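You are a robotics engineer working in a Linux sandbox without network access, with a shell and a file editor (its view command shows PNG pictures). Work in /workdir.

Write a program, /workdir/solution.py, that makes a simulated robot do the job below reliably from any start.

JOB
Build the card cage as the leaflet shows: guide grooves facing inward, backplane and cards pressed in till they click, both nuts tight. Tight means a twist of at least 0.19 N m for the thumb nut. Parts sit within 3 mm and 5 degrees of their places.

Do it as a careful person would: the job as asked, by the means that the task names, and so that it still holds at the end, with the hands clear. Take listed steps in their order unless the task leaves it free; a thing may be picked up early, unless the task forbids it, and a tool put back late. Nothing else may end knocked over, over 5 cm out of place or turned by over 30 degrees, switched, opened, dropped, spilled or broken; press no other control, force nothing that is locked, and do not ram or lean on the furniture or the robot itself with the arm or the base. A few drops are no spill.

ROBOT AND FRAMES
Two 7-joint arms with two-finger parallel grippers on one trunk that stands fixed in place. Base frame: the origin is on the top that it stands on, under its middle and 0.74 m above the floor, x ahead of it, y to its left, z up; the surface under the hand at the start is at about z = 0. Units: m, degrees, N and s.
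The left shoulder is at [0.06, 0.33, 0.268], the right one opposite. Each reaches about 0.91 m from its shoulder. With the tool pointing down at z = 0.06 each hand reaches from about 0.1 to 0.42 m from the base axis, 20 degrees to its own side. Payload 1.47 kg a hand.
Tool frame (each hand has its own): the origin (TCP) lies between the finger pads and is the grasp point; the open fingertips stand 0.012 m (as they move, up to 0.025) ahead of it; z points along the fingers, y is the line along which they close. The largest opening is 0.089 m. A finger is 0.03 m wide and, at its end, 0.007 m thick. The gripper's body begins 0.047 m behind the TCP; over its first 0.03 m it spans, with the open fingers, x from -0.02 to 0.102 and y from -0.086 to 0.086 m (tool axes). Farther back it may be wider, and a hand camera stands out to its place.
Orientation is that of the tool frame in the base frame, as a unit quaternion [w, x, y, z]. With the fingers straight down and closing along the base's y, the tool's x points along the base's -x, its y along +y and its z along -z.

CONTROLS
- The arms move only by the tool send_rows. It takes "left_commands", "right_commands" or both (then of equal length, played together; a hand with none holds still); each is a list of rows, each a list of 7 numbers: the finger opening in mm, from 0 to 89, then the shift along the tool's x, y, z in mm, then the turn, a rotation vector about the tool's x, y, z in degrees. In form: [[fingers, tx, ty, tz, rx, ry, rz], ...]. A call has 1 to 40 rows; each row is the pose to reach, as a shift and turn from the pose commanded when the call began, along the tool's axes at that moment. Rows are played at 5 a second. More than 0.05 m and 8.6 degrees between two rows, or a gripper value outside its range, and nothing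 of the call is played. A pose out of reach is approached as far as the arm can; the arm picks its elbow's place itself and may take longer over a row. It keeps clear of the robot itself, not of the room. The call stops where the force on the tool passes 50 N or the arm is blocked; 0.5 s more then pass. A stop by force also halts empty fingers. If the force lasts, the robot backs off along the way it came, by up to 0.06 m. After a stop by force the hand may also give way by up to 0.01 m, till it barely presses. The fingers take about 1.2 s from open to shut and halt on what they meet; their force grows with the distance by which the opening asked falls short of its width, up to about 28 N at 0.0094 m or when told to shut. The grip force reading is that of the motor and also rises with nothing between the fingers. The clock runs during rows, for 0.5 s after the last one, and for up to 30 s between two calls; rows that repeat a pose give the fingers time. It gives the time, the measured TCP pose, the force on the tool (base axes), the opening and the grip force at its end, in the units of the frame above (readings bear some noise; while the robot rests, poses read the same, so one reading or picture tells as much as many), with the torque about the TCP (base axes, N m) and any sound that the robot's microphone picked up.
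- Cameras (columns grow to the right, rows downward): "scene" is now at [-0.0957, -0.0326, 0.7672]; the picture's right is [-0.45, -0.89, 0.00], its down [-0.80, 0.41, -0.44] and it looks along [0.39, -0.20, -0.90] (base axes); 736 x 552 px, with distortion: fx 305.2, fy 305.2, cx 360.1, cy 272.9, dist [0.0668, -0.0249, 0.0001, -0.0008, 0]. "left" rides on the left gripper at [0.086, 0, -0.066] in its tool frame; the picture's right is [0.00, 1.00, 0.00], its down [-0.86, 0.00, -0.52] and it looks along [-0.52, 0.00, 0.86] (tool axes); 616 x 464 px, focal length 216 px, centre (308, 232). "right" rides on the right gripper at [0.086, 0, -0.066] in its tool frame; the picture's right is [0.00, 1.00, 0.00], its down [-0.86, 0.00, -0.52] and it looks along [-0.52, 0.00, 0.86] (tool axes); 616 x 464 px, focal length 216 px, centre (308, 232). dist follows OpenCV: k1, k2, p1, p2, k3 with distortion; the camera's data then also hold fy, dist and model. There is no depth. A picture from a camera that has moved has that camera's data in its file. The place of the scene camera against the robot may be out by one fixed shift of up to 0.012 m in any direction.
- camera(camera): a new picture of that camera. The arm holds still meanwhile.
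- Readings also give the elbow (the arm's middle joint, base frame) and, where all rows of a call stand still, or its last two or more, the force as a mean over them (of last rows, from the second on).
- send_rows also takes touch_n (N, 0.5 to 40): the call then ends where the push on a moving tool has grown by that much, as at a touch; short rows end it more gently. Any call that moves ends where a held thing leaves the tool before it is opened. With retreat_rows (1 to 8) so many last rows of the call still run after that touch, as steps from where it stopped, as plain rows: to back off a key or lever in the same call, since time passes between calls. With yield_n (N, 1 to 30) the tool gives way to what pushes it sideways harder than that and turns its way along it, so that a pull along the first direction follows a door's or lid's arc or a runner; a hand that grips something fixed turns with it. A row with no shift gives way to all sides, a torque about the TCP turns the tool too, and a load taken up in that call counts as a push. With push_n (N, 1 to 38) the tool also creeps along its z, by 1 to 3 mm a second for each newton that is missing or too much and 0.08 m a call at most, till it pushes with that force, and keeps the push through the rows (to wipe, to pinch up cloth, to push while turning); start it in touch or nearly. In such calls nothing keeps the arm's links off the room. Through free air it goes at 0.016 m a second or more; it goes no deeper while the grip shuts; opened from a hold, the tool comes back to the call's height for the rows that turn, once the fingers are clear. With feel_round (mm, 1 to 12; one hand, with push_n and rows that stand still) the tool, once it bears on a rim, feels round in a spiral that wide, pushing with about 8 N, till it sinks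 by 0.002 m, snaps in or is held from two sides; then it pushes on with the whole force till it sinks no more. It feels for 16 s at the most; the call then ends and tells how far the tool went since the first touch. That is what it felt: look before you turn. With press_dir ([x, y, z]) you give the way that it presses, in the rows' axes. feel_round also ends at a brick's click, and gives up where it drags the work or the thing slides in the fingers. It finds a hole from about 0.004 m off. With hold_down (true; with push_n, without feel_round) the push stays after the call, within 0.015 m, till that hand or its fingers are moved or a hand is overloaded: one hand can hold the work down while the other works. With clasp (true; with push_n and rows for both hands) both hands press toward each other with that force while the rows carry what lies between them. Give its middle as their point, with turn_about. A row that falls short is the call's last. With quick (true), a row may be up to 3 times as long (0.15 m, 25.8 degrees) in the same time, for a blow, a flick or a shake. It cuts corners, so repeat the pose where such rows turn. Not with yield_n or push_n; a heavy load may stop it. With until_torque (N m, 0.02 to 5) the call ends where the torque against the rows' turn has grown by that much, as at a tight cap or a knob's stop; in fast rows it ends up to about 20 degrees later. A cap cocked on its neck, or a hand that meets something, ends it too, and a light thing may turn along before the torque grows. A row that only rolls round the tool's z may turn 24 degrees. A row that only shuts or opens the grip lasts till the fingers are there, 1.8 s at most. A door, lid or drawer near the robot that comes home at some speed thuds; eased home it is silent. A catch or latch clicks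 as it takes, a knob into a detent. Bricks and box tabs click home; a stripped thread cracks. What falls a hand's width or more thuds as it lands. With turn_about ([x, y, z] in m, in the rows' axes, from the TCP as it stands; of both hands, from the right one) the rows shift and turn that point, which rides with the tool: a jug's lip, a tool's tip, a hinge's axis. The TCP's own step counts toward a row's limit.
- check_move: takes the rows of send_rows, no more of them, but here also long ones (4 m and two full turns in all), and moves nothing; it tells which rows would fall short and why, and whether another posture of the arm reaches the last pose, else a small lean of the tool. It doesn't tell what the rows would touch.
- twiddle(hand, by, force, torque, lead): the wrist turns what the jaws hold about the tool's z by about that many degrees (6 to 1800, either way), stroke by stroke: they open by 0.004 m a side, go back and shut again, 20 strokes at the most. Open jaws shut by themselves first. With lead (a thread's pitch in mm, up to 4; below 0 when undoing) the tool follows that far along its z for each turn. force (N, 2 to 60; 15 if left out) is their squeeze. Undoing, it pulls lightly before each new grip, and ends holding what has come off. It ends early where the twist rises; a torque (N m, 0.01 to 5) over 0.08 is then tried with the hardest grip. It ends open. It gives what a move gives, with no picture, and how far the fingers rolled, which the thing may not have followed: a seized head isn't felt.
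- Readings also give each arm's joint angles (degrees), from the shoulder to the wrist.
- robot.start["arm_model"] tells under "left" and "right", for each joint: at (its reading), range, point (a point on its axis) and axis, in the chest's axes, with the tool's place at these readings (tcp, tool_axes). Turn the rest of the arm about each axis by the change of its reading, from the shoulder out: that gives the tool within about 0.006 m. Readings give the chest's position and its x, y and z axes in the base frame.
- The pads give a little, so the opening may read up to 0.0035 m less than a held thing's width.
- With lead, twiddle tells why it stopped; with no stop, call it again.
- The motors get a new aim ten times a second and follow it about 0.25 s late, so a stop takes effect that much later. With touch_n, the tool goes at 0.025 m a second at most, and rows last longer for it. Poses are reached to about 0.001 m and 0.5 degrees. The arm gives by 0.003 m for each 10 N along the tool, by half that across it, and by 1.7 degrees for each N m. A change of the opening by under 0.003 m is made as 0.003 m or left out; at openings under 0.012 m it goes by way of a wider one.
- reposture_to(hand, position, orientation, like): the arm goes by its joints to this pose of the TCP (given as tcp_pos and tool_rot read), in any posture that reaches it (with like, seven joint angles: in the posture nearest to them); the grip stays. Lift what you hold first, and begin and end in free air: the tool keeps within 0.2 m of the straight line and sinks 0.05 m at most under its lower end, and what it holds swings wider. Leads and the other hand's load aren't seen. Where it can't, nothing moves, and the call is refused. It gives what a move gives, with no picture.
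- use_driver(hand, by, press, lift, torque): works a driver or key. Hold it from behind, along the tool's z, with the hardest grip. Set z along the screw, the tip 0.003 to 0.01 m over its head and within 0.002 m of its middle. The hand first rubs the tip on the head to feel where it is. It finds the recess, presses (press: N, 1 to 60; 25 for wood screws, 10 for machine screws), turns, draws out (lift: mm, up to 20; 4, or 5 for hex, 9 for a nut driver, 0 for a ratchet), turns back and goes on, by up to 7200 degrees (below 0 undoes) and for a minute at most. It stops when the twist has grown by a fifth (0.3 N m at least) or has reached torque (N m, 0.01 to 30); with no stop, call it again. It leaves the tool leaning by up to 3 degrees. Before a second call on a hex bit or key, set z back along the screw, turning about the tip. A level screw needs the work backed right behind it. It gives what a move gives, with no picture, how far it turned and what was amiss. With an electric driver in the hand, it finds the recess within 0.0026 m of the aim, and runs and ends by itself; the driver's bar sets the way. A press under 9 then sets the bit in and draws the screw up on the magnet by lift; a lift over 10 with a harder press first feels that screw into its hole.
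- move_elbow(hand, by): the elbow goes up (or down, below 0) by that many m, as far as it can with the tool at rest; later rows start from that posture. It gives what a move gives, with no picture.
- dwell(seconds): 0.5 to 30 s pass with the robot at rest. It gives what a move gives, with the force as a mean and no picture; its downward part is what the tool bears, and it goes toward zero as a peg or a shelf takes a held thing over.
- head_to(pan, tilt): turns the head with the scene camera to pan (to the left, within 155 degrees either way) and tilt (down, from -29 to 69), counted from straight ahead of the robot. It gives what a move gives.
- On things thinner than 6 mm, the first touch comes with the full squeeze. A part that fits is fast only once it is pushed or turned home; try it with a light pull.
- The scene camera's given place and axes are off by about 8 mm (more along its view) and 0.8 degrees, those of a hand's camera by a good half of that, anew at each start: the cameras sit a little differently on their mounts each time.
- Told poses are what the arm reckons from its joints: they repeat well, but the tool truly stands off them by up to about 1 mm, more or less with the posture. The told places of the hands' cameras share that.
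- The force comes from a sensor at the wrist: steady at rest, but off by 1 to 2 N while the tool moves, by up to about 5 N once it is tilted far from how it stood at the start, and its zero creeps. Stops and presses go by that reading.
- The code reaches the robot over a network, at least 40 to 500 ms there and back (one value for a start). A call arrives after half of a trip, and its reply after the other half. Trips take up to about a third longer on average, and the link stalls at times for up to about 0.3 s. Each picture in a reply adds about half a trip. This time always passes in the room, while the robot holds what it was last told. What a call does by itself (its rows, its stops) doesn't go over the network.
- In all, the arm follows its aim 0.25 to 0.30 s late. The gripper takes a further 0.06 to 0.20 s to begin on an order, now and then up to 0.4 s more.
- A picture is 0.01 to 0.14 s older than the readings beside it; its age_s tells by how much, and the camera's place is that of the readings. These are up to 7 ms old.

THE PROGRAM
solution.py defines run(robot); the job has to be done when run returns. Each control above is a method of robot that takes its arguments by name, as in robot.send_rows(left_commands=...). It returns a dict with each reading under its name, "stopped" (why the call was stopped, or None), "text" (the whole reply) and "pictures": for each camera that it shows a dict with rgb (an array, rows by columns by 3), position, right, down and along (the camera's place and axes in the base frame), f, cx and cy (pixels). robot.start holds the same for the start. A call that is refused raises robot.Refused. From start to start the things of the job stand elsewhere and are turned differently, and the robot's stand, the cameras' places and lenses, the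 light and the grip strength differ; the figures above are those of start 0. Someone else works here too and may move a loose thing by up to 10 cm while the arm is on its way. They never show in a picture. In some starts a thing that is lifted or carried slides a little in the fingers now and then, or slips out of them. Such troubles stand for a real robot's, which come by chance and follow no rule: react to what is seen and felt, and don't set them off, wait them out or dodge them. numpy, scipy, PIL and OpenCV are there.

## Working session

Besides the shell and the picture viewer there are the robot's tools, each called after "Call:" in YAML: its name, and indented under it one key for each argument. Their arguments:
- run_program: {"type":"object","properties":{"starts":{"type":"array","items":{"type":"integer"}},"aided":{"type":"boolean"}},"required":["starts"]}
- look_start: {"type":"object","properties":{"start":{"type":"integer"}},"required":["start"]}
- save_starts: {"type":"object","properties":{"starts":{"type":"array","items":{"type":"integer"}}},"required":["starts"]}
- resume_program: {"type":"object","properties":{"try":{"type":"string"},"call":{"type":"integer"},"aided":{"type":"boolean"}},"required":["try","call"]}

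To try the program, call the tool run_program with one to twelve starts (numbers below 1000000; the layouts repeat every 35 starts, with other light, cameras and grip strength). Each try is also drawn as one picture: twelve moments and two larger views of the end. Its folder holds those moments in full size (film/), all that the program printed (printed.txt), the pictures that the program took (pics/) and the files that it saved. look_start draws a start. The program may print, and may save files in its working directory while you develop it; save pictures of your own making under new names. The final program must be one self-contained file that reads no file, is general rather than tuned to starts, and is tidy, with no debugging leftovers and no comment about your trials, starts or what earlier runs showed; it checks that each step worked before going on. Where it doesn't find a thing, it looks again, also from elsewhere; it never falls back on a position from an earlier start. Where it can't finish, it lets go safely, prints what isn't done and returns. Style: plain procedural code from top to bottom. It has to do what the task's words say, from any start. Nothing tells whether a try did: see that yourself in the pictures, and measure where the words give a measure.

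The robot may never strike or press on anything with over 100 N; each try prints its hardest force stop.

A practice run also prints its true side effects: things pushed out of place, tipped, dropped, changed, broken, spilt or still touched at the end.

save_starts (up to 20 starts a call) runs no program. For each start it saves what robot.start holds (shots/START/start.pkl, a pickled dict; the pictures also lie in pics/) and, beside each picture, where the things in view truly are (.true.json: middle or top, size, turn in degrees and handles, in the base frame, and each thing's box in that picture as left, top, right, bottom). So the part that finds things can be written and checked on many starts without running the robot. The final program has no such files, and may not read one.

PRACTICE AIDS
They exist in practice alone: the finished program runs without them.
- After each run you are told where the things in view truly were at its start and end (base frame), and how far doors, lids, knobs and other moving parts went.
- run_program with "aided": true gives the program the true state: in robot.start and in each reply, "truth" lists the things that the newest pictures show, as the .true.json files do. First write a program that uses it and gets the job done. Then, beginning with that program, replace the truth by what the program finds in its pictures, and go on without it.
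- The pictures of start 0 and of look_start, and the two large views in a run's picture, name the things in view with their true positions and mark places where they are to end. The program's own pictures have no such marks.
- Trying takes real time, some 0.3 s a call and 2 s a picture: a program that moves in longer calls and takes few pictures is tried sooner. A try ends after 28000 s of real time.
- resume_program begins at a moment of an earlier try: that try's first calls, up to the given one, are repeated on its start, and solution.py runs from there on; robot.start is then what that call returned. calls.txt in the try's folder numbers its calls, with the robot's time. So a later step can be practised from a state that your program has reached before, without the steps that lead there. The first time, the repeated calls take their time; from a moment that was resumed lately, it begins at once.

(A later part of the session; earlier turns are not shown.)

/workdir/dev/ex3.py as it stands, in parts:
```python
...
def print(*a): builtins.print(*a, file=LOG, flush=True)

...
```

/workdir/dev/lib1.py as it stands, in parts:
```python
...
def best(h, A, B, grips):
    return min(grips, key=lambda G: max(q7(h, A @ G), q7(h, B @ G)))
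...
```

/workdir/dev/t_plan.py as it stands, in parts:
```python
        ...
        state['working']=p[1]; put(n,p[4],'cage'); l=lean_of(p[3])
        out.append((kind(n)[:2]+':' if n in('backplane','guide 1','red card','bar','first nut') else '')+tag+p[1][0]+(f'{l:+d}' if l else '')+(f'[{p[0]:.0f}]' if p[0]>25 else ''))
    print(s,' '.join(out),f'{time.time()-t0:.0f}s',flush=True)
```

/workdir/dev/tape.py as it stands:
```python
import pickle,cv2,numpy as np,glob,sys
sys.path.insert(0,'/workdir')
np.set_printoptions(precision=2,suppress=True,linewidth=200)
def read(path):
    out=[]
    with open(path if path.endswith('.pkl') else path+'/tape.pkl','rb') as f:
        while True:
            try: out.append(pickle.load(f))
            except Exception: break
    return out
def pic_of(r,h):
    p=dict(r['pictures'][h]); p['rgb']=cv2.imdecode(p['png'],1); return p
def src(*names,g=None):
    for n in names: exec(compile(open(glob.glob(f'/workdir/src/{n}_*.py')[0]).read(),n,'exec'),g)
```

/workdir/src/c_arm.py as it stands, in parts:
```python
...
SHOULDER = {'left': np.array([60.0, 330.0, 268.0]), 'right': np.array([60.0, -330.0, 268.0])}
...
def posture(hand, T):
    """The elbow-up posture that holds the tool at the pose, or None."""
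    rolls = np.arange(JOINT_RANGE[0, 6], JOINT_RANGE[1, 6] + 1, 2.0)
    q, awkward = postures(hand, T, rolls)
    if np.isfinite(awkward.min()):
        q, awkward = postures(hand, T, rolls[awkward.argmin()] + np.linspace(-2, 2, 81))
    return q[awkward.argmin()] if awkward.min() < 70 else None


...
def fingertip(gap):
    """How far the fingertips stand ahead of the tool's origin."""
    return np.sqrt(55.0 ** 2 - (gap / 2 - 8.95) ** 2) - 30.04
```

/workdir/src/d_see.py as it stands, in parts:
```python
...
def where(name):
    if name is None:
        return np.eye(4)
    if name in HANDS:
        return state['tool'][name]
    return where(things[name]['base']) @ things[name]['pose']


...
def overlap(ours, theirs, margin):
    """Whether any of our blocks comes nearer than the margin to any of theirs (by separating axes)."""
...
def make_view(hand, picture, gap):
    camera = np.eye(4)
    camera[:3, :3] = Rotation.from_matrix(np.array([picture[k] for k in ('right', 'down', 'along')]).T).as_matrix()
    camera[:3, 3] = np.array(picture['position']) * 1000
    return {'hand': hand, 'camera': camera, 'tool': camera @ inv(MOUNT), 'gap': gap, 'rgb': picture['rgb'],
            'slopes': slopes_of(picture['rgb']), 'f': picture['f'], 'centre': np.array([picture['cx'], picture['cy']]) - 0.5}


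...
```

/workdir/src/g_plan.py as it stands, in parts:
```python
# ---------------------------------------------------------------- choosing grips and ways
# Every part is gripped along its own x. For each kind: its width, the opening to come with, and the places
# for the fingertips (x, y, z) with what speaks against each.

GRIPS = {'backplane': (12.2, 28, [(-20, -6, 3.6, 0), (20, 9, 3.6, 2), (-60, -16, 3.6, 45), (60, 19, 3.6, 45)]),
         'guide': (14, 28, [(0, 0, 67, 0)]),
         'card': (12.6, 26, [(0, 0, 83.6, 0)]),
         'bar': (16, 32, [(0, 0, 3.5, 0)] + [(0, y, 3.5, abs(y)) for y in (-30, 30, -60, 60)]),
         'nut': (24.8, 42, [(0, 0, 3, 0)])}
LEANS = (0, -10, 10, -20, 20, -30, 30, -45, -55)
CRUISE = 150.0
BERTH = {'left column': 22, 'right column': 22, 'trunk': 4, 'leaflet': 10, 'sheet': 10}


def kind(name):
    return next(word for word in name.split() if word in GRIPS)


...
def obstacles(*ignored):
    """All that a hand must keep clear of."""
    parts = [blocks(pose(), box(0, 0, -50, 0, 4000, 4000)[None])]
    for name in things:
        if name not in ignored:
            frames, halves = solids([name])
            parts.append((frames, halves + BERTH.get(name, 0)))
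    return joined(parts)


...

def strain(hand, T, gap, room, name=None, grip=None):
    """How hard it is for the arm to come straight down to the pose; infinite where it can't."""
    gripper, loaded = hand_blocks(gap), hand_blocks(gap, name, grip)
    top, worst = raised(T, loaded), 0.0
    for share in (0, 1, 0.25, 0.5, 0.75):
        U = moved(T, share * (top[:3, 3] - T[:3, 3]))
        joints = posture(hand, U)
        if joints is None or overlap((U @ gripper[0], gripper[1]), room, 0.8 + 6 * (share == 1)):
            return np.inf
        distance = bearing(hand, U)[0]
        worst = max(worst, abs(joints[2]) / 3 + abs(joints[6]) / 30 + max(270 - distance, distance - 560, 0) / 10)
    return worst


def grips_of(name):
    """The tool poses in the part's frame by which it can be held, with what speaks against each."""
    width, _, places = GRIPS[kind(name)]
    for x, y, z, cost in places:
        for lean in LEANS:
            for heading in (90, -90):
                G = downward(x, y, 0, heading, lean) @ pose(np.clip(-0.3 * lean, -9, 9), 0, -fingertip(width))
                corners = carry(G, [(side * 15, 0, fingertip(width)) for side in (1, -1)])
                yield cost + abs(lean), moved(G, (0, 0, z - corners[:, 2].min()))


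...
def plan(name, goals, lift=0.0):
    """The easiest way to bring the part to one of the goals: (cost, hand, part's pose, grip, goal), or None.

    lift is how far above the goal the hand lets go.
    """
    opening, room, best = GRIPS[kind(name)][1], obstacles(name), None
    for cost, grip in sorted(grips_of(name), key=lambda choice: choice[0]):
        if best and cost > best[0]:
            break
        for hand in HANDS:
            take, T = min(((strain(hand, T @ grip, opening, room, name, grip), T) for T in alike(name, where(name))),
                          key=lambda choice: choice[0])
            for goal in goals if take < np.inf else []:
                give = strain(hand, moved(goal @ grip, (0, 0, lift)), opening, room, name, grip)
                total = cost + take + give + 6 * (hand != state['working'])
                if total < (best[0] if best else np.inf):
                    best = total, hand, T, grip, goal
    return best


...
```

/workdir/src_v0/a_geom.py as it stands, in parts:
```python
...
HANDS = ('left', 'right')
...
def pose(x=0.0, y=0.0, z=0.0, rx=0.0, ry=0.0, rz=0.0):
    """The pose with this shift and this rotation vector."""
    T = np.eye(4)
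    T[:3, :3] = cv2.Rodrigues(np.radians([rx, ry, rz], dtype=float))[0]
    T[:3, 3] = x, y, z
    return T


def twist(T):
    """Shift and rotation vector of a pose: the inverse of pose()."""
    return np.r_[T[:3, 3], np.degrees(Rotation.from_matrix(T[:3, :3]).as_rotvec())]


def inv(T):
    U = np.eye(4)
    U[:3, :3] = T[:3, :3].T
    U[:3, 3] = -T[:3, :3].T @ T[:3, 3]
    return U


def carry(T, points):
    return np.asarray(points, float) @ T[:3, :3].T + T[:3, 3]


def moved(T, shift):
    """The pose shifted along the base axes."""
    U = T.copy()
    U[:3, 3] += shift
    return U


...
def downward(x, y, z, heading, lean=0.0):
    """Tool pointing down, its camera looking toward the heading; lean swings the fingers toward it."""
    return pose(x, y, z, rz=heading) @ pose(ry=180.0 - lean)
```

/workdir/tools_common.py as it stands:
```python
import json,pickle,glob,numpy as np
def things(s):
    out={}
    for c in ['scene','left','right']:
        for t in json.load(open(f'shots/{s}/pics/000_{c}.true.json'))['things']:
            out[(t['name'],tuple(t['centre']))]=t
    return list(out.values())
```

```bash
cd /workdir && python3 - <<'EOF'
s=open('src/g_plan.py').read()
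s=s.replace("""# Every part is gripped along its own x. For each kind: its width, the opening to come with, and the places
# for the fingertips (x, y, z) with what speaks against each.

GRIPS = {'backplane': (12.2, 28, [(-20, -6, 3.6, 0), (20, 9, 3.6, 2), (-60, -16, 3.6, 45), (60, 19, 3.6, 45)]),
         'guide': (14, 28, [(0, 0, 67, 0)]),
         'card': (12.6, 26, [(0, 0, 83.6, 0)]),
         'bar': (16, 32, [(0, 0, 3.5, 0)] + [(0, y, 3.5, abs(y)) for y in (-30, 30, -60, 60)]),
         'nut': (24.8, 42, [(0, 0, 3, 0)])}
LEANS = (0, -10, 10, -20, 20, -30, 30, -45, -55)
CRUISE = 150.0
BERTH = {'left column': 22, 'right column': 22, 'trunk': 4, 'leaflet': 10, 'sheet': 10}
""","""# For each kind of part, where it can be held: the place of the fingertips (x, y, z), the heading of the hand,
# the part's width there, and what speaks against that grip.

HOLDS = {'backplane': [(x, y, 3.6, 90, 12.2, 2 if abs(x) < 40 else 45) for x, (y, _) in zip(SLOTS, CONNECTORS)],
         'guide': [(0, 0, 67, 90, 14, 0), (0, 0, 67, 0, 12, 12)],
         'card': [(0, 0, 83.6, 90, 12.6, 0), (0, 0, 83.6, 0, 33.5, 25)],
         'bar': [(0, y, 3.5, 90, 16, abs(y) / 2) for y in (0, -40, 40, -82, 82)],
         'nut': [(0, 0, 3, 90, 24.8, 0)]}
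LEANS = (0, -10, 10, -20, 20, -30, 30, -45, -55)
CLEARANCE = 14.0
CRUISE = 150.0
BERTH = {'trunk': 4, 'leaflet': 10, 'sheet': 10}
""")
s=s.replace("if word in GRIPS)","if word in HOLDS)")
s=s.replace("""        if name not in ignored:
""","""        if name not in ignored and 'column' not in name:
""")
s=s.replace('''def strain(hand, T, gap, room, name=None, grip=None):''','''def meets_column(hand, T, parts):
    """Whether the hand's parts come too near a column; that of the other arm has its bulky joints on top."""
    frames, heights = T @ parts[0], np.arange(0, 340, 12.0)
    for side in HANDS:
        axis = np.c_[np.tile(SHOULDER[side][:2], (len(heights), 1)), heights]
        inside = np.einsum('nki,nij->nkj', axis - frames[:, None, :3, 3], frames[:, :3, :3])
        distance = np.linalg.norm(np.maximum(abs(inside) - parts[1][:, None], 0), axis=2)
        if (distance < np.where((heights > 150) & (side != hand), 104, 72)).any():
            return True
    return False


def strain(hand, T, gap, room, name=None, grip=None):''')
s=s.replace("""        if joints is None or overlap((U @ gripper[0], gripper[1]), room, 0.8 + 6 * (share == 1)):
            return np.inf
""","""        if joints is None or meets_column(hand, U, gripper):
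            return np.inf
        if overlap((U @ gripper[0], gripper[1]), room, 0.8 + 6 * (share == 1)):
            return np.inf
""")
s=s.replace('''    """The tool poses in the part's frame by which it can be held, with what speaks against each."""
    width, _, places = GRIPS[kind(name)]
    for x, y, z, cost in places:
        for lean in LEANS:
            for heading in (90, -90):
                G = downward(x, y, 0, heading, lean) @ pose(np.clip(-0.3 * lean, -9, 9), 0, -fingertip(width))
                corners = carry(G, [(side * 15, 0, fingertip(width)) for side in (1, -1)])
                yield cost + abs(lean), moved(G, (0, 0, z - corners[:, 2].min()))
''','''    """The tool poses in the part's frame by which it can be held: (cost, pose, width), the easiest first."""
    grips = []
    for x, y, z, heading, width, cost in HOLDS[kind(name)]:
        for lean in LEANS:
            for turn in (0, 180):
                G = downward(x, y, 0, heading + turn, lean) @ pose(np.clip(-0.3 * lean, -9, 9), 0, -fingertip(width))
                corners = carry(G, [(side * 15, 0, fingertip(width)) for side in (1, -1)])
                grips.append((cost + abs(lean), moved(G, (0, 0, z - corners[:, 2].min())), width))
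    return sorted(grips, key=lambda grip: grip[0])
''')
s=s.replace("""    opening, room, best = GRIPS[kind(name)][1], obstacles(name), None
    for cost, grip in sorted(grips_of(name), key=lambda choice: choice[0]):
        if best and cost > best[0]:
            break
""","""    room, best = obstacles(name), None
    for cost, grip, width in grips_of(name):
        if best and cost > best[0]:
            break
        opening = width + CLEARANCE
""")
s=s.replace("best = total, hand, T, grip, goal","best = total, hand, T, grip, goal, width")
open('src/g_plan.py','w').write(s)
s=open('src/c_arm.py').read()
s=s.replace("awkward.min() < 70","awkward.min() < 100")
open('src/c_arm.py','w').write(s)
s=open('dev/t_plan.py').read()
s=s.replace("+tag+p[1][0]+(f'{l:+d}'","+tag+p[1][0]+('y' if abs(p[3][1,1])>0.7 else '')+(f'@{p[3][1,3]:.0f}' if n=='bar' and abs(p[3][1,3])>25 else '')+(f'{l:+d}'")
open('dev/t_plan.py','w').write(s)
EOF
(python3 dev/t_plan.py $(seq 0 17) > /tmp/p0.txt 2>&1 &) ; python3 dev/t_plan.py $(seq 18 34) > /tmp/p1.txt 2>&1; sleep 20; cat /tmp/p0.txt /tmp/p1.txt
```

```text
0 ba:l gu:l l l l r r l r+10[41] ca:r r r r ba:r nu:r+10[28] r 2s
1 ba:l gu:l l l l l l l l ca:l l l l ba:l nu:l-55[77] 5s
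2 ba:l gu:ry+20[55] r+20[36] r+20[37] r-55[108] r r r r ca:r r r r ba:r@-40[37] nu:r r 3s
3 ba:l gu:l l l l l l l l ca:r r r r ba:r+10 nu:r 1s
4 ba:r gu:l l l l l l l l ca:l l l l ba:l nu:l 1s
5 ba:l gu:l[32] l+10 l+10 l l l l l ca:l l l l ba:l nu:l 1s
6 ba:l gu:r r r r r r r r ca:r r r r ba:r nu:r 1s
7 ba:l gu:l l l l l l l l ca:l l l l ba:r nu:r 1s
8 ba:l gu:l r r r r r r r ca:r r r r ba:r nu:r-20[44] r 1s
9 ba:l gu:l l l l l l l l ca:l l l l ba:l@-41+10[33] nu:l 2s
10 ba:l+10[47] gu:l l l l l l l l ca:r r r r ba:r+30[44] nu:r 2s
11 ba:r gu:r r r l ly l l l ca:r r r r ba:r+30[45] nu:r 1s
12 ba:l gu:l l l l l l l l ca:r r r r ba:r nu:l+10[30] 1s
13 ba:l+20[36] gu:l l l l[25] l l l l ca:l l l l ba:l nu:l r 2s
14 ba:l+10 gu:l-10[25] l l l l l l l+10[32] ca:l l l l ba:l nu:l l 2s
15 ba:l+20[39] gu:l l l l l+10[27] l l l ca:l l l l ba:l@-85+20[67] nu:l+20 l 3s
16 ba:l gu:l l l ly l l l r ca:r r r r ba:r nu:r 1s
17 ba:l gu:l[30] l l l l l l l ca:r r r r ba:r@-40[27] nu:l l 2s
18 ba:l-10[25] gu:l l l l l l l l ca:l l l l ba:l@-40[26] nu:l 1s
19 ba:r gu:ly[29] l l l r r r r+10 ca:r r r r ba:r nu:r+10[34] 2s
20 ba:l gu:l l l l l l l l ca:l l r r ba:r nu:l 1s
21 ba:l+10[25] gu:l l l l l l l l ca:l l l l ba:l nu:l 1s
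22 ba:l+10[46] gu:l l l l l l l l ca:l l l l ba:l nu:l 1s
23 ba:r gu:l l l l l l l l ca:r r r r ba:l nu:r l+20[30] 1s
24 ba:l gu:l l l l l l l l ca:l l l l ba:l nu:l 1s
25 ba:r[26] gu:l l l l l l l l ca:r r r r ba:r+10 nu:r 1s
26 ba:l gu:ly l l l r r r r ca:r r r r ba:r nu:r[26] 1s
27 ba:l gu:l l l l l l l l ca:l l l l ba:l+20[34] nu:l 1s
28 ba:l+10[31] gu:l l l l l+10[25] l l l ca:l l l l ba:l nu:l 1s
29 ba:l+10 gu:l l l l l l l l ca:l l l l ba:l@82[42] nu:l 1s
30 ba:l gu:r r r r r r r r ca:r r r r ba:r nu:r r 1s
31 ba:r+10[32] gu:r r r r r r r r ca:r r r r ba:r nu:r r-20[42] 2s
32 ba:l gu:l l l l l l l l ca:l l l l ba:l nu:l 1s
33 ba:l gu:l l l l l l l l ca:l l l l ba:l nu:r 1s
34 ba:l gu:l l l l l l l l ca:r r r r ba:r nu:r 1s
```

```bash
cd /workdir && ls runs && cat > /tmp/b.py <<'EOF'
import sys; sys.path.insert(0,'/workdir/dev')
from vt import *
for d in sorted(glob.glob('runs/010*'))[:4]:
    last=None
    print(d)
    for n,a,r in read(d):
        if isinstance(r,str): continue
        if n!='camera':
            last=r
            if r['pictures'] and n!='start': print(n,list(r['pictures']))
            if n=='reposture_to': aim=a
        else:
            h=a['camera']; v=make_view(h,pic_of(r,h),89)
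            T=np.eye(4); T[:3,:3]=Rotation.from_quat(np.roll(last[h+'_tool_rot'],-1)).as_matrix(); T[:3,3]=np.array(last[h+'_tcp_pos'])*1000
            A=np.eye(4); A[:3,:3]=Rotation.from_quat(np.roll(aim['orientation'],-1)).as_matrix(); A[:3,3]=np.array(aim['position'])*1000
            print(h[0],'cam-read base',v['tool'][:3,3]-T[:3,3],'rot',twist(inv(T)@v['tool'])[3:],' cam-aim',v['tool'][:3,3]-A[:3,3],twist(inv(A)@v['tool'])[3:], f"{last['time_s']:.1f}")
EOF
python3 /tmp/b.py
```

```text
003_start1
004_start0
005_start23
006_start9
007_start9
008_start9
009_start9
010_start0
010_start13
010_start14
010_start15
010_start17
010_start2
010_start23
010_start26
010_start30
010_start31
010_start6
010_start8
011_start9
runs/010_start0
l cam-read base [ 0.51  0.27 -0.79] rot [-0.03  0.04  0.  ]  cam-aim [ 0.72  0.51 -0.39] [ 0.1   0.26 -0.12] 14.7
l cam-read base [ 0.48  0.62 -0.76] rot [0.03 0.07 0.08]  cam-aim [ 0.59  0.87 -0.56] [-0.02  0.18 -0.25] 17.0
l cam-read base [ 0.67  0.28 -0.67] rot [-0.07  0.04 -0.01]  cam-aim [ 0.78  0.53 -0.67] [-0.07  0.04  0.14] 19.3
l cam-read base [ 0.71  0.26 -0.53] rot [-0.03  0.02  0.09]  cam-aim [ 0.62  0.4  -0.83] [-0.03  0.02 -0.02] 21.6
l cam-read base [ 0.76  0.14 -0.45] rot [ 0.02 -0.07  0.06]  cam-aim [ 0.47  0.19 -0.85] [-0.04  0.04 -0.02] 23.9
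l cam-read base [ 0.84  0.31 -0.37] rot [ 0.04 -0.01 -0.02]  cam-aim [ 0.45  0.55 -0.57] [-0.05  0.05 -0.02] 26.2
r cam-read base [ 0.13 -0.07  0.74] rot [-0.02 -0.02 -0.04]  cam-aim [ 0.44 -0.42  0.54] [-0.14  0.17  0.06] 44.4
r cam-read base [-0.24 -0.28  0.86] rot [-0.04  0.04 -0.01]  cam-aim [ 0.17 -0.62  0.66] [-0.14  0.09 -0.04] 46.7
r cam-read base [ 0.06 -0.19  1.02] rot [-0.03 -0.05  0.07]  cam-aim [ 0.47 -0.73  0.72] [-0.15  0.05  0.07] 49.0
r cam-read base [-0.02 -0.27  0.83] rot [ 0.07 -0.06  0.11]  cam-aim [ 0.19 -0.62  0.43] [-0.09 -0.02 -0.05] 51.3
r cam-read base [-0.15 -0.28  0.88] rot [0.08 0.07 0.04]  cam-aim [ 0.06 -0.63  1.08] [-0.07  0.01  0.11] 53.6
r cam-read base [-0.17 -0.38  0.89] rot [0.03 0.08 0.02]  cam-aim [-0.06 -0.53  0.89] [-0.08  0.07  0.13] 56.0
runs/010_start13
l cam-read base [ 0.15 -1.06 -1.06] rot [-0.08  0.05  0.11]  cam-aim [ 0.36 -1.12 -0.86] [ 0.04  0.04 -0.01] 18.9
l cam-read base [ 0.27 -1.09 -0.86] rot [-0.09 -0.06  0.13]  cam-aim [ 0.58 -1.04 -1.06] [-0.04 -0.16 -0.11] 21.2
l cam-read base [ 0.47 -0.96 -0.87] rot [0.01 0.03 0.05]  cam-aim [ 0.58 -0.82 -1.27] [ 0.08 -0.28  0.21] 23.6
l cam-read base [ 0.27 -0.79 -0.85] rot [ 0.06 -0.07  0.05]  cam-aim [ 0.28 -0.54 -1.15] [0.18 0.03 0.05] 25.9
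l cam-read base [ 0.21 -1.13 -1.18] rot [0.04 0.13 0.18]  cam-aim [ 0.02 -1.48 -0.58] [0.14 0.18 0.05] 28.2
l cam-read base [ 0.21 -1.37 -1.02] rot [0.   0.05 0.06]  cam-aim [ 0.02 -1.43 -0.62] [-0.03  0.21  0.22] 30.6
r cam-read base [-0.55 -0.27  1.33] rot [ 0.   -0.08 -0.03]  cam-aim [-0.64 -0.01  1.43] [-0.12  0.11 -0.03] 49.0
r cam-read base [-0.46  0.09  1.32] rot [-0.    0.    0.11]  cam-aim [-0.55 -0.36  1.12] [-0.1   0.06  0.19] 51.4
r cam-read base [-0.43  0.19  1.39] rot [ 0.13 -0.03  0.15]  cam-aim [-0.42 -0.25  0.99] [-0.1   0.08  0.15] 53.7
r cam-read base [-0.6   0.02  1.41] rot [0.11 0.09 0.16]  cam-aim [-0.69 -0.22  1.01] [-0.14  0.06 -0.  ] 56.1
r cam-read base [-0.3  -0.08  1.19] rot [ 0.   -0.04  0.04]  cam-aim [-0.09 -0.32  0.69] [-0.1   0.01  0.01] 58.4
r cam-read base [-0.57 -0.13  1.32] rot [0.04 0.07 0.05]  cam-aim [-0.56 -0.28  1.42] [-0.19  0.05  0.05] 60.8
runs/010_start14
l cam-read base [ 0.22 -0.74 -0.74] rot [-0.    0.   -0.07]  cam-aim [ 0.23 -0.89 -0.54] [-0.12 -0.11  0.15] 17.7
l cam-read base [ 0.06 -0.61 -0.49] rot [0.04 0.   0.14]  cam-aim [-0.04 -0.77 -0.79] [-0.11 -0.2  -0.09] 20.1
l cam-read base [ 0.49 -0.77 -0.59] rot [0.11 0.05 0.02]  cam-aim [ 0.2  -0.63 -1.29] [-0.02 -0.14  0.18] 22.5
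l cam-read base [ 0.19 -1.11 -0.58] rot [0.09 0.03 0.04]  cam-aim [-0.21 -0.76 -0.98] [-0.03 -0.08 -0.08] 24.9
l cam-read base [ 0.12 -1.   -0.67] rot [0.09 0.05 0.16]  cam-aim [-0.07 -0.75 -1.27] [-0.07 -0.15 -0.07] 27.3
l cam-read base [ 0.16 -0.76 -0.49] rot [-0.1  -0.07  0.07]  cam-aim [-0.03 -0.82 -0.89] [-0.01 -0.14  0.07] 29.7
r cam-read base [-0.38 -0.03  1.25] rot [ 0.08 -0.    0.02]  cam-aim [-0.57  0.02  1.15] [-0.17 -0.03 -0.14] 47.9
r cam-read base [-0.41 -0.16  1.25] rot [0.12 0.   0.03]  cam-aim [-0.8   0.1   1.35] [ 0.07 -0.1  -0.15] 50.3
r cam-read base [-0.28  0.17  1.06] rot [0.05 0.13 0.12]  cam-aim [-0.27 -0.27  0.96] [-0.05 -0.1  -0.22] 52.7
r cam-read base [-0.28  0.04  0.79] rot [0.01 0.03 0.11]  cam-aim [-0.77  0.1   0.59] [-0.11 -0.19 -0.05] 55.1
r cam-read base [-0.53 -0.31  1.27] rot [-0.05  0.02  0.09]  cam-aim [-0.22 -0.25  0.77] [-0.05  0.02 -0.09] 57.5
r cam-read base [-0.45  0.02  1.15] rot [-0.07 -0.09  0.06]  cam-aim [-0.94  0.38  0.65] [ 0.04  0.03 -0.16] 59.9
runs/010_start15
l cam-read base [ 0.17 -1.01 -0.82] rot [ 0.03  0.08 -0.05]  cam-aim [ 0.08 -0.76 -0.62] [-0.09  0.08 -0.28] 17.4
l cam-read base [ 0.24 -1.17 -0.93] rot [0.04 0.12 0.14]  cam-aim [ 0.15 -0.73 -0.93] [-0.17  0.02 -0.1 ] 20.2
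l cam-read base [-0.02 -1.2  -0.87] rot [-0.15  0.08  0.09]  cam-aim [ 0.09 -0.86 -1.07] [-0.21 -0.02 -0.01] 23.0
l cam-read base [ 0.   -0.99 -0.77] rot [ 0.02 -0.05  0.08]  cam-aim [ 0.01 -0.74 -1.07] [-0.22 -0.15  0.07] 25.8
l cam-read base [ 0.02 -0.96 -0.68] rot [ 0.03 -0.01  0.09]  cam-aim [-0.18 -1.41 -1.18] [-0.13 -0.21 -0.14] 28.6
l cam-read base [ 0.3  -0.89 -0.85] rot [ 0.06 -0.07  0.15]  cam-aim [ 0.51 -1.05 -1.05] [ 0.   -0.17 -0.1 ] 31.4
r cam-read base [-0.6  -0.21  0.95] rot [-0.06  0.07 -0.1 ]  cam-aim [-0.79 -0.05  1.15] [-0.02  0.23 -0.25] 51.1
r cam-read base [-0.68 -0.    1.27] rot [-0.15 -0.02 -0.08]  cam-aim [-0.97  0.05  1.37] [-0.1   0.09 -0.11] 53.9
r cam-read base [-0.5   0.02  1.19] rot [-0.02  0.01  0.05]  cam-aim [-0.7  -0.12  1.09] [-0.02  0.01  0.05] 56.7
r cam-read base [-0.67 -0.19  1.24] rot [-0.   -0.02  0.17]  cam-aim [-0.86 -0.13  1.04] [0.09 0.04 0.01] 59.5
r cam-read base [-0.51  0.03  1.11] rot [ 0.02 -0.06  0.11]  cam-aim [-0.7  -0.01  0.81] [ 0.02  0.19 -0.01] 62.3
r cam-read base [-0.81  0.03  0.89] rot [0.05 0.05 0.03]  cam-aim [-0.8  -0.51  0.59] [-0.08  0.27  0.04] 65.1
```

```bash
cd /workdir && ls runs/009*/ | head -30; sed -n 1,200p runs/009*/log.txt | cut -c1-230 | head -90
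```

```text
calls.txt
film
film.png
log.txt
pics
printed.txt
solution.py
v_r_n0_done.pkl
v_r_n0_done.png
v_r_n0_held.pkl
v_r_n0_held.png
v_r_n0_hover.pkl
v_r_n0_hover.png
v_r_n0_low.pkl
v_r_n0_low.png
v_r_n0_on.pkl
v_r_n0_on.png
v_r_n0_t0.pkl
v_r_n0_t0.png
v_r_n0_t1.pkl
v_r_n0_t1.png
v_r_n0_t2.pkl
v_r_n0_t2.png
v_r_n1_done.pkl
v_r_n1_done.png
v_r_n1_held.pkl
v_r_n1_held.png
v_r_n1_hover.pkl
v_r_n1_hover.png
v_r_n1_low.pkl
lift: t=477.7 p=[404.4 138.7 219.6] d=[-0.35 -0.24  0.4  -0.01 -0.16 -0.  ] F=[0.4, 0.5, 0.0] M=[-0.08, 0.08, 0.01] gap=22.4 gf=0.1 stop=None :: stops so far: 1
fly q7=0: t=480.2 p=[ 305.7 -319.4  219.5] d=[-0.48  0.24  0.5  -0.    0.   -0.11] F=[0.4, 0.5, 0.2] M=[-0.07, 0.08, 0.01] gap=22.4 gf=0.1 stop=None :: stops so far: 1
move: t=482.1 p=[ 305.8 -318.7   52.6] d=[-0.35 -0.46  0.4   0.12 -0.23  0.01] F=[0.3, 0.5, -0.1] M=[-0.07, 0.07, 0.01] gap=45.2 gf=0.2 stop=None :: stops so far: 1
  sync n0_hover [-0.76 -0.93 -0.82  0.11 -0.15 -0.1 ] off [-0.43  0.46  1.22]
move: t=483.6 p=[ 306.57 -319.04   52.82] d=[ 0.4  -0.08  0.18  0.11  0.    0.01] F=[0.3, 0.6, 0.1] M=[-0.09, 0.05, 0.01] gap=45.2 gf=0.2 stop=None :: stops so far: 1
down: t=485.4 p=[ 306.57 -319.64   27.62] d=[ 0.38  0.52  0.38  0.12 -0.11  0.01] F=[0.3, 0.3, 0.1] M=[-0.04, 0.05, 0.01] gap=45.2 gf=0.2 stop=None :: stops so far: 1
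shut: t=487.1 p=[ 306.67 -319.64   27.72] d=[0.48 0.52 0.28 0.11 0.   0.01] F=[0.3, 0.3, 0.0] M=[-0.04, 0.05, 0.0] gap=24.8 gf=27.9 stop=None :: stops so far: 1
pull: t=488.8 p=[ 306.47 -319.64   58.02] d=[ 0.28  0.51 -0.02  0.11  0.    0.01] F=[0.5, 0.4, -0.4] M=[-0.07, 0.09, 0.0] gap=24.8 gf=27.8 stop=None :: stops so far: 1
  sync n0_held [ 0.32  0.58 -0.26  0.11 -0.1  -0.08] off [-0.39  0.39  1.46]
lift: t=491.2 p=[ 305.11 -319.11  220.16] d=[-1.37 -0.66 -0.15 -0.1  -0.01  0.08] F=[0.4, 0.3, -0.4] M=[-0.06, 0.08, 0.01] gap=24.8 gf=28.5 stop=None :: stops so far: 1
fly q7=0: t=493.2 p=[384.81  38.09 219.06] d=[ 0.71 -1.17  0.94 -0.1  -0.05  0.02] F=[0.4, 0.4, -0.4] M=[-0.06, 0.08, 0.0] gap=24.8 gf=27.8 stop=None :: stops so far: 1
move: t=494.5 p=[385.31  36.79 168.36] d=[ 0.07  0.07 -0.36 -0.1  -0.05  0.02] F=[0.3, 0.4, -0.3] M=[-0.07, 0.06, 0.0] gap=24.8 gf=27.6 stop=None :: stops so far: 1
  sync n0_low [-0.16 -0.02  0.52  0.03 -0.05 -0.02] off [-0.6   0.28  0.58]
move: t=496.0 p=[384.9   36.48 166.58] d=[-0.44 -0.04  1.42 -0.1  -0.05  0.02] F=[0.6, 0.5, -0.3] M=[-0.08, 0.1, 0.0] gap=24.8 gf=27.9 stop=None :: stops so far: 1
nut z=160.0: t=497.3 p=[385.1   36.98 159.58] d=[ 0.07 -0.22  0.42 -0.1  -0.05  0.02] F=[0.4, 0.6, -0.3] M=[-0.09, 0.07, 0.01] gap=24.8 gf=27.6 stop=None :: stops so far: 1
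nut z=159.0: t=498.5 p=[385.    36.58 157.98] d=[-0.3  -0.03  1.02 -0.1  -0.05  0.02] F=[0.2, 0.6, -0.5] M=[-0.1, 0.04, 0.01] gap=24.8 gf=28.0 stop=None :: stops so far: 1
nut z=158.0: t=499.8 p=[384.9   36.78 156.68] d=[-0.22 -0.24  1.32 -0.1  -0.05  0.02] F=[0.4, 0.6, -0.1] M=[-0.09, 0.07, 0.01] gap=24.8 gf=28.1 stop=None :: stops so far: 1
nut z=157.0: t=501.0 p=[385.    36.88 155.38] d=[-0.08 -0.23  1.62 -0.1  -0.05  0.02] F=[0.2, 0.4, -0.4] M=[-0.06, 0.05, 0.01] gap=24.8 gf=27.8 stop=None :: stops so far: 1
nut z=156.0: t=502.3 p=[385.    36.88 155.48] d=[-0.08 -0.23  0.52 -0.1  -0.05  0.02] F=[0.2, 0.5, -0.3] M=[-0.07, 0.04, 0.0] gap=24.8 gf=28.0 stop=None :: stops so far: 1
nut z=155.0: t=503.5 p=[385.1   36.58 154.68] d=[-0.23  0.04  0.32 -0.1  -0.05  0.02] F=[0.2, 0.5, -0.5] M=[-0.08, 0.05, 0.0] gap=24.8 gf=28.2 stop=None :: stops so far: 1
nut z=154.0: t=504.8 p=[384.8   36.68 153.38] d=[-0.36 -0.25  0.62 -0.1  -0.05  0.02] F=[0.3, 0.5, -0.3] M=[-0.07, 0.06, 0.01] gap=24.8 gf=27.5 stop=None :: stops so far: 1
nut z=153.0: t=506.0 p=[384.9   36.88 152.18] d=[-0.14 -0.3   0.82 -0.1  -0.05  0.02] F=[0.5, 0.4, -0.4] M=[-0.06, 0.08, 0.0] gap=24.8 gf=27.3 stop=None :: stops so far: 1
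nut z=152.0: t=507.3 p=[385.1   36.78 150.88] d=[-0.08 -0.09  1.12 -0.1  -0.05  0.02] F=[0.5, 0.3, -0.3] M=[-0.05, 0.09, 0.0] gap=24.8 gf=28.3 stop=None :: stops so far: 1
nut z=151.0: t=508.5 p=[385.    36.88 149.68] d=[-0.08 -0.23  1.32  0.    0.    0.02] F=[0.1, 0.5, -0.2] M=[-0.06, 0.06, 0.01] gap=24.8 gf=28.0 stop=None :: stops so far: 1
nut z=150.0: t=509.8 p=[385.    36.88 149.48] d=[-0.08 -0.23  0.52 -0.1  -0.05  0.02] F=[0.2, 0.4, -0.1] M=[-0.05, 0.07, 0.01] gap=24.8 gf=28.2 stop=None :: stops so far: 1
nut z=149.0: t=511.9 p=[384.6   36.98 147.88] d=[-0.27 -0.6   1.12 -0.1  -0.05  0.02] F=[-2.4, 0.0, -1.2] M=[-0.1, 0.03, 0.02] gap=24.8 gf=27.9 stop=None :: stops so far: 1
nut z=148.0: t=513.1 p=[384.7   36.98 147.88] d=[-0.2  -0.52  0.12 -0.1  -0.05  0.02] F=[-3.1, -0.9, 0.7] M=[-0.11, 0.06, 0.02] gap=24.8 gf=28.5 stop=None :: stops so far: 1
nut z=147.0: t=514.4 p=[384.7   36.98 147.88] d=[-0.2  -0.52 -0.88 -0.01 -0.26  0.02] F=[-3.8, -1.8, 2.4] M=[-0.14, 0.11, 0.0] gap=24.8 gf=28.2 stop=None :: stops so far: 1
nut z=146.0: t=515.6 p=[384.7   37.08 147.88] d=[-0.13 -0.59 -1.88 -0.01 -0.26  0.02] F=[-4.6, -2.6, 4.4] M=[-0.16, 0.12, -0.01] gap=24.8 gf=27.9 stop=None :: stops so far: 1
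twiddle {'by': 360, 'lead': 1.0}: t=544.5 p=[384.4   36.78 146.08] d=[-0.55 -0.61 -0.08 -0.3   0.11 -0.08] F=[0.3, 0.3, -0.1] M=[-0.05, 0.05, 0.01] gap=37.2 gf=0.1 stop=None :: stops so far: 1 | fingers rolled: 360.0 | strokes: 4
   q [38.4, 9.4, 10.6, 120.0, -2.7, 50.7, 2.0] ['stopped', 'text', 'time_s', 'chest position', 'chest axes', 'head pan, tilt', 'stops so far', 'fingers rolled', 'strokes', 'truth', 'pictures']
twiddle {'by': 1440, 'lead': 1.0, 'torque': 0.25}: t=609.6 p=[384.8   36.18 143.18] d=[ -0.19   0.68   2.9   -1.31  -0.67 150.69] F=[0.1, 0.8, 0.0] M=[-0.12, 0.04, 0.01] gap=37.2 gf=0.1 stop=None :: stops so far: 1 | fingers rolle
   q [40.8, 10.3, 8.0, 119.0, -1.9, 51.9, 152.0] ['stopped', 'text', 'time_s', 'chest position', 'chest axes', 'head pan, tilt', 'stops so far', 'fingers rolled', 'strokes', 'truth', 'pictures']
twiddle {'by': 1440, 'lead': 1.0, 'torque': 0.25}: t=678.6 p=[384.4   36.68 141.18] d=[ -0.43   0.48   2.     0.4   -0.26 171.31] F=[0.2, 0.7, -0.3] M=[-0.1, 0.04, 0.0] gap=37.2 gf=0.0 stop=the twist at the wrist rose to the torqu
   q [22.9, 11.6, 26.7, 119.0, -7.0, 51.8, -32.9] ['stopped', 'text', 'time_s', 'chest position', 'chest axes', 'head pan, tilt', 'stops so far', 'fingers rolled', 'strokes', 'truth', 'pictures']
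move: t=680.4 p=[384.4   36.68 141.18] d=[0. 0. 0. 0. 0. 0.] F=[0.0, 0.7, -0.3] M=[-0.11, 0.02, 0.0] gap=45.2 gf=0.0 stop=None :: stops so far: 1
move: t=681.6 p=[384.6   36.38 189.88] d=[-0.29  0.22  0.12 -0.08  0.08  0.  ] F=[0.2, 0.4, -0.4] M=[-0.07, 0.04, 0.0] gap=45.2 gf=0.0 stop=None :: stops so far: 1
  sync n0_done [-0.02  0.3  -0.84  0.08  0.12 -0.02] off [-0.5   0.56  1.54]
lift: t=683.9 p=[384.8   36.66 219.34] d=[ 0.02  0.1   0.66  0.01 -0.04  0.02] F=[0.3, 0.6, -0.5] M=[-0.09, 0.06, 0.0] gap=45.2 gf=0.0 stop=None :: stops so far: 1
fly q7=0: t=686.7 p=[ 183.   -228.74  219.44] d=[-0.03  0.03  0.56 -0.04  0.11 -0.15] F=[0.3, 0.7, -0.3] M=[-0.1, 0.06, 0.01] gap=45.2 gf=0.0 stop=None :: stops so far: 1
move: t=689.3 p=[ 183.6  -227.74   70.24] d=[  1.07  -0.36 -17.24   0.12  -0.32  -0.15] F=[0.2, 0.6, -0.1] M=[-0.08, 0.05, 0.0] gap=45.2 gf=0.2 stop=None :: right hand out of reach, approached as far as the arm can: row 5 (row 5: 
  sync n1_hover [  1.1    0.02 -16.69   0.12  -0.32  -0.28] off [-0.24  0.29  0.99]
move: t=690.8 p=[ 185.26 -227.41   65.89] d=[  2.56   0.44 -12.89   0.08  -0.22  -0.15] F=[0.1, 0.6, -0.1] M=[-0.09, 0.03, 0.0] gap=45.2 gf=0.0 stop=None :: right hand out of reach, approached as far as the arm can: row 1 (row 1: 
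down: t=692.2 p=[ 186.16 -226.11   58.09] d=[  4.08   0.01 -30.09   0.06  -0.83  -0.15] F=[0.0, 0.3, -0.1] M=[-0.05, 0.02, 0.01] gap=45.2 gf=0.0 stop=None :: right hand out of reach, approached as far as the arm can: row 2 (row 2:
shut: t=694.0 p=[ 186.16 -226.11   58.09] d=[  4.08   0.01 -30.09   0.06  -0.83  -0.15] F=[0.1, 0.4, -0.2] M=[-0.06, 0.03, 0.01] gap=0.0 gf=22.7 stop=None :: stops so far: 1
pull: t=695.7 p=[ 186.56 -225.91   88.79] d=[  4.52   0.11 -30.79  -0.09  -0.76  -0.15] F=[0.3, 0.4, -0.2] M=[-0.06, 0.06, 0.0] gap=0.0 gf=22.9 stop=None :: stops so far: 1
  sync n1_held [  4.52   0.33 -30.97   0.04  -0.84  -0.21] off [-0.1   0.12  1.17]
lift: t=697.9 p=[ 186.6  -226.18  220.17] d=[-0.14  0.01 -0.17 -0.13  0.08  0.06] F=[0.5, 0.6, -0.2] M=[-0.08, 0.09, 0.0] gap=0.0 gf=22.9 stop=None :: stops so far: 1
fly q7=0: t=701.9 p=[422.   242.12 219.67] d=[ 0.52 -0.34  0.33  0.1   0.06 -0.09] F=[0.1, 0.6, 0.2] M=[-0.08, 0.03, -0.01] gap=0.0 gf=22.9 stop=None :: stops so far: 1
move: t=703.1 p=[422.5  241.42 167.97] d=[ 0.19  0.45  0.03 -0.    0.   -0.09] F=[0.2, 0.3, 0.2] M=[-0.04, 0.04, 0.0] gap=0.0 gf=22.7 stop=None :: stops so far: 1
  sync n1_low [ 0.26  0.07  0.27  0.12 -0.02 -0.16] off [-0.39  0.39  0.93]
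move: t=704.6 p=[421.11 241.59 167.53] d=[-0.41 -0.81  0.47 -0.    0.   -0.09] F=[0.1, 0.6, -0.1] M=[-0.09, 0.04, 0.0] gap=0.0 gf=22.5 stop=None :: stops so far: 1
nut z=160.0: t=705.9 p=[421.41 241.69 159.83] d=[-0.16 -0.61  0.17 -0.06  0.1  -0.09] F=[0.1, 0.5, -0.3] M=[-0.07, 0.03, 0.0] gap=0.0 gf=22.8 stop=None :: stops so far: 1
nut z=159.0: t=707.1 p=[421.31 241.69 158.63] d=[-0.22 -0.69  0.37 -0.    0.   -0.09] F=[0.1, 0.5, -0.1] M=[-0.07, 0.03, 0.01] gap=0.0 gf=23.1 stop=None :: stops so far: 1
nut z=158.0: t=708.4 p=[421.41 241.69 157.63] d=[-0.16 -0.61  0.37 -0.    0.   -0.09] F=[0.2, 0.4, -0.1] M=[-0.05, 0.05, 0.0] gap=0.0 gf=22.6 stop=None :: stops so far: 1
nut z=157.0: t=709.6 p=[421.21 241.79 156.33] d=[-0.19 -0.83  0.67 -0.    0.   -0.09] F=[0.1, 0.4, 0.2] M=[-0.07, 0.04, 0.0] gap=0.0 gf=23.0 stop=None :: stops so far: 1
nut z=156.0: t=710.9 p=[421.21 241.99 155.53] d=[-0.02 -0.94  0.47 -0.    0.   -0.09] F=[0.2, 0.4, 0.3] M=[-0.07, 0.06, 0.0] gap=0.0 gf=23.1 stop=None :: stops so far: 1
nut z=155.0: t=712.1 p=[421.61 241.69 154.43] d=[-0.06 -0.44  0.57 -0.    0.   -0.09] F=[0.0, 0.5, 0.0] M=[-0.08, 0.02, 0.0] gap=0.0 gf=22.6 stop=None :: stops so far: 1
nut z=154.0: t=713.3 p=[421.61 241.89 153.93] d=[ 0.11 -0.55  0.07 -0.06  0.1  -0.09] F=[0.2, 0.6, 0.7] M=[-0.07, 0.03, 0.0] gap=0.0 gf=22.8 stop=None :: stops so far: 1
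nut z=153.0: t=714.6 p=[421.61 241.89 153.93] d=[ 0.11 -0.55 -0.93 -0.06  0.1  -0.09] F=[-0.1, 0.3, 2.3] M=[-0.1, 0.04, 0.0] gap=0.0 gf=22.6 stop=None :: stops so far: 1
nut z=152.0: t=715.9 p=[421.61 241.89 153.93] d=[ 0.11 -0.55 -1.93 -0.06  0.1  -0.09] F=[-0.4, -0.5, 3.8] M=[-0.11, 0.06, 0.0] gap=0.0 gf=22.5 stop=None :: stops so far: 1
nut z=151.0: t=717.1 p=[421.61 241.89 153.93] d=[ 0.11 -0.55 -2.93 -0.06  0.1  -0.09] F=[-0.8, -1.2, 5.3] M=[-0.14, 0.08, -0.01] gap=0.0 gf=22.6 stop=None :: stops so far: 1
twiddle {'by': 360, 'lead': 1.0}: t=719.9 p=[421.31 241.19 153.73] d=[-0.64 -0.42 -2.73 -0.    0.   -0.09] F=[0.3, 0.9, 0.4] M=[-0.1, 0.07, 0.0] gap=0.0 gf=22.4 stop=the jaws are shut, and hold nothing :: stops so far: 1 | fingers
   q [57.6, 46.9, 0.1, 60.8, 0.0, 72.3, -0.1] ['stopped', 'text', 'time_s', 'chest position', 'chest axes', 'head pan, tilt', 'stops so far', 'fingers rolled', 'strokes', 'truth', 'pictures']
twiddle {'by': 1800, 'lead': 1.0, 'torque': 0.35}: t=722.8 p=[421.31 241.19 153.73] d=[0. 0. 0. 0. 0. 0.] F=[0.3, 0.6, 0.0] M=[-0.1, 0.06, 0.0] gap=0.0 gf=22.8 stop=the jaws are shut, and hold nothing :: stops so far: 1 | fingers 
   q [57.6, 46.9, 0.0, 60.8, 0.0, 72.3, -0.1] ['stopped', 'text', 'time_s', 'chest position', 'chest axes', 'head pan, tilt', 'stops so far', 'fingers rolled', 'strokes', 'truth', 'pictures']
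twiddle {'by': 1800, 'lead': 1.0, 'torque': 0.35}: t=725.5 p=[421.31 241.29 153.73] d=[ 0.08 -0.05  0.    0.    0.    0.  ] F=[0.3, 0.6, 0.0] M=[-0.11, 0.06, 0.0] gap=0.0 gf=23.0 stop=the jaws are shut, and hold nothing :: stops s
   q [57.6, 46.9, 0.0, 60.8, 0.0, 72.3, -0.1] ['stopped', 'text', 'time_s', 'chest position', 'chest axes', 'head pan, tilt', 'stops so far', 'fingers rolled', 'strokes', 'truth', 'pictures']
twiddle {'by': 1800, 'lead': 1.0, 'torque': 0.35}: t=728.4 p=[421.31 241.29 153.73] d=[0. 0. 0. 0. 0. 0.] F=[0.3, 0.6, 0.1] M=[-0.1, 0.07, 0.0] gap=0.0 gf=22.7 stop=the jaws are shut, and hold nothing :: stops so far: 1 | fingers 
   q [57.6, 46.9, 0.0, 60.8, 0.0, 72.3, -0.1] ['stopped', 'text', 'time_s', 'chest position', 'chest axes', 'head pan, tilt', 'stops so far', 'fingers rolled', 'strokes', 'truth', 'pictures']
twiddle {'by': 1800, 'lead': 1.0, 'torque': 0.35}: t=731.2 p=[421.31 241.29 153.73] d=[0. 0. 0. 0. 0. 0.] F=[0.2, 0.8, 0.0] M=[-0.12, 0.05, 0.0] gap=0.0 gf=22.7 stop=the jaws are shut, and hold nothing :: stops so far: 1 | fingers
   q [57.6, 46.9, 0.0, 60.8, 0.0, 72.3, -0.1] ['stopped', 'text', 'time_s', 'chest position', 'chest axes', 'head pan, tilt', 'stops so far', 'fingers rolled', 'strokes', 'truth', 'pictures']
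twiddle {'by': 1800, 'lead': 1.0, 'torque': 0.35}: t=734.0 p=[421.31 241.29 153.73] d=[0. 0. 0. 0. 0. 0.] F=[0.4, 0.8, -0.1] M=[-0.12, 0.07, 0.01] gap=0.0 gf=22.4 stop=the jaws are shut, and hold nothing :: stops so far: 1 | finge
   q [57.6, 46.9, 0.0, 60.8, 0.0, 72.3, -0.1] ['stopped', 'text', 'time_s', 'chest position', 'chest axes', 'head pan, tilt', 'stops so far', 'fingers rolled', 'strokes', 'truth', 'pictures']
move: t=736.3 p=[421.11 241.39 154.03] d=[-0.02 -0.22 -0.3   0.1   0.06  0.36] F=[0.3, 0.5, -0.2] M=[-0.07, 0.06, 0.0] gap=44.8 gf=0.1 stop=None :: stops so far: 1
move: t=738.2 p=[421.11 240.99 189.33] d=[-0.36 -0.01  0.67  0.1   0.06  0.36] F=[0.0, 0.6, -0.3] M=[-0.09, 0.01, 0.0] gap=44.8 gf=0.1 stop=None :: stops so far: 1
  sync n1_done [-0.47  0.03  0.43  0.19  0.02  0.31] off [-0.41  0.28  1.17]
```

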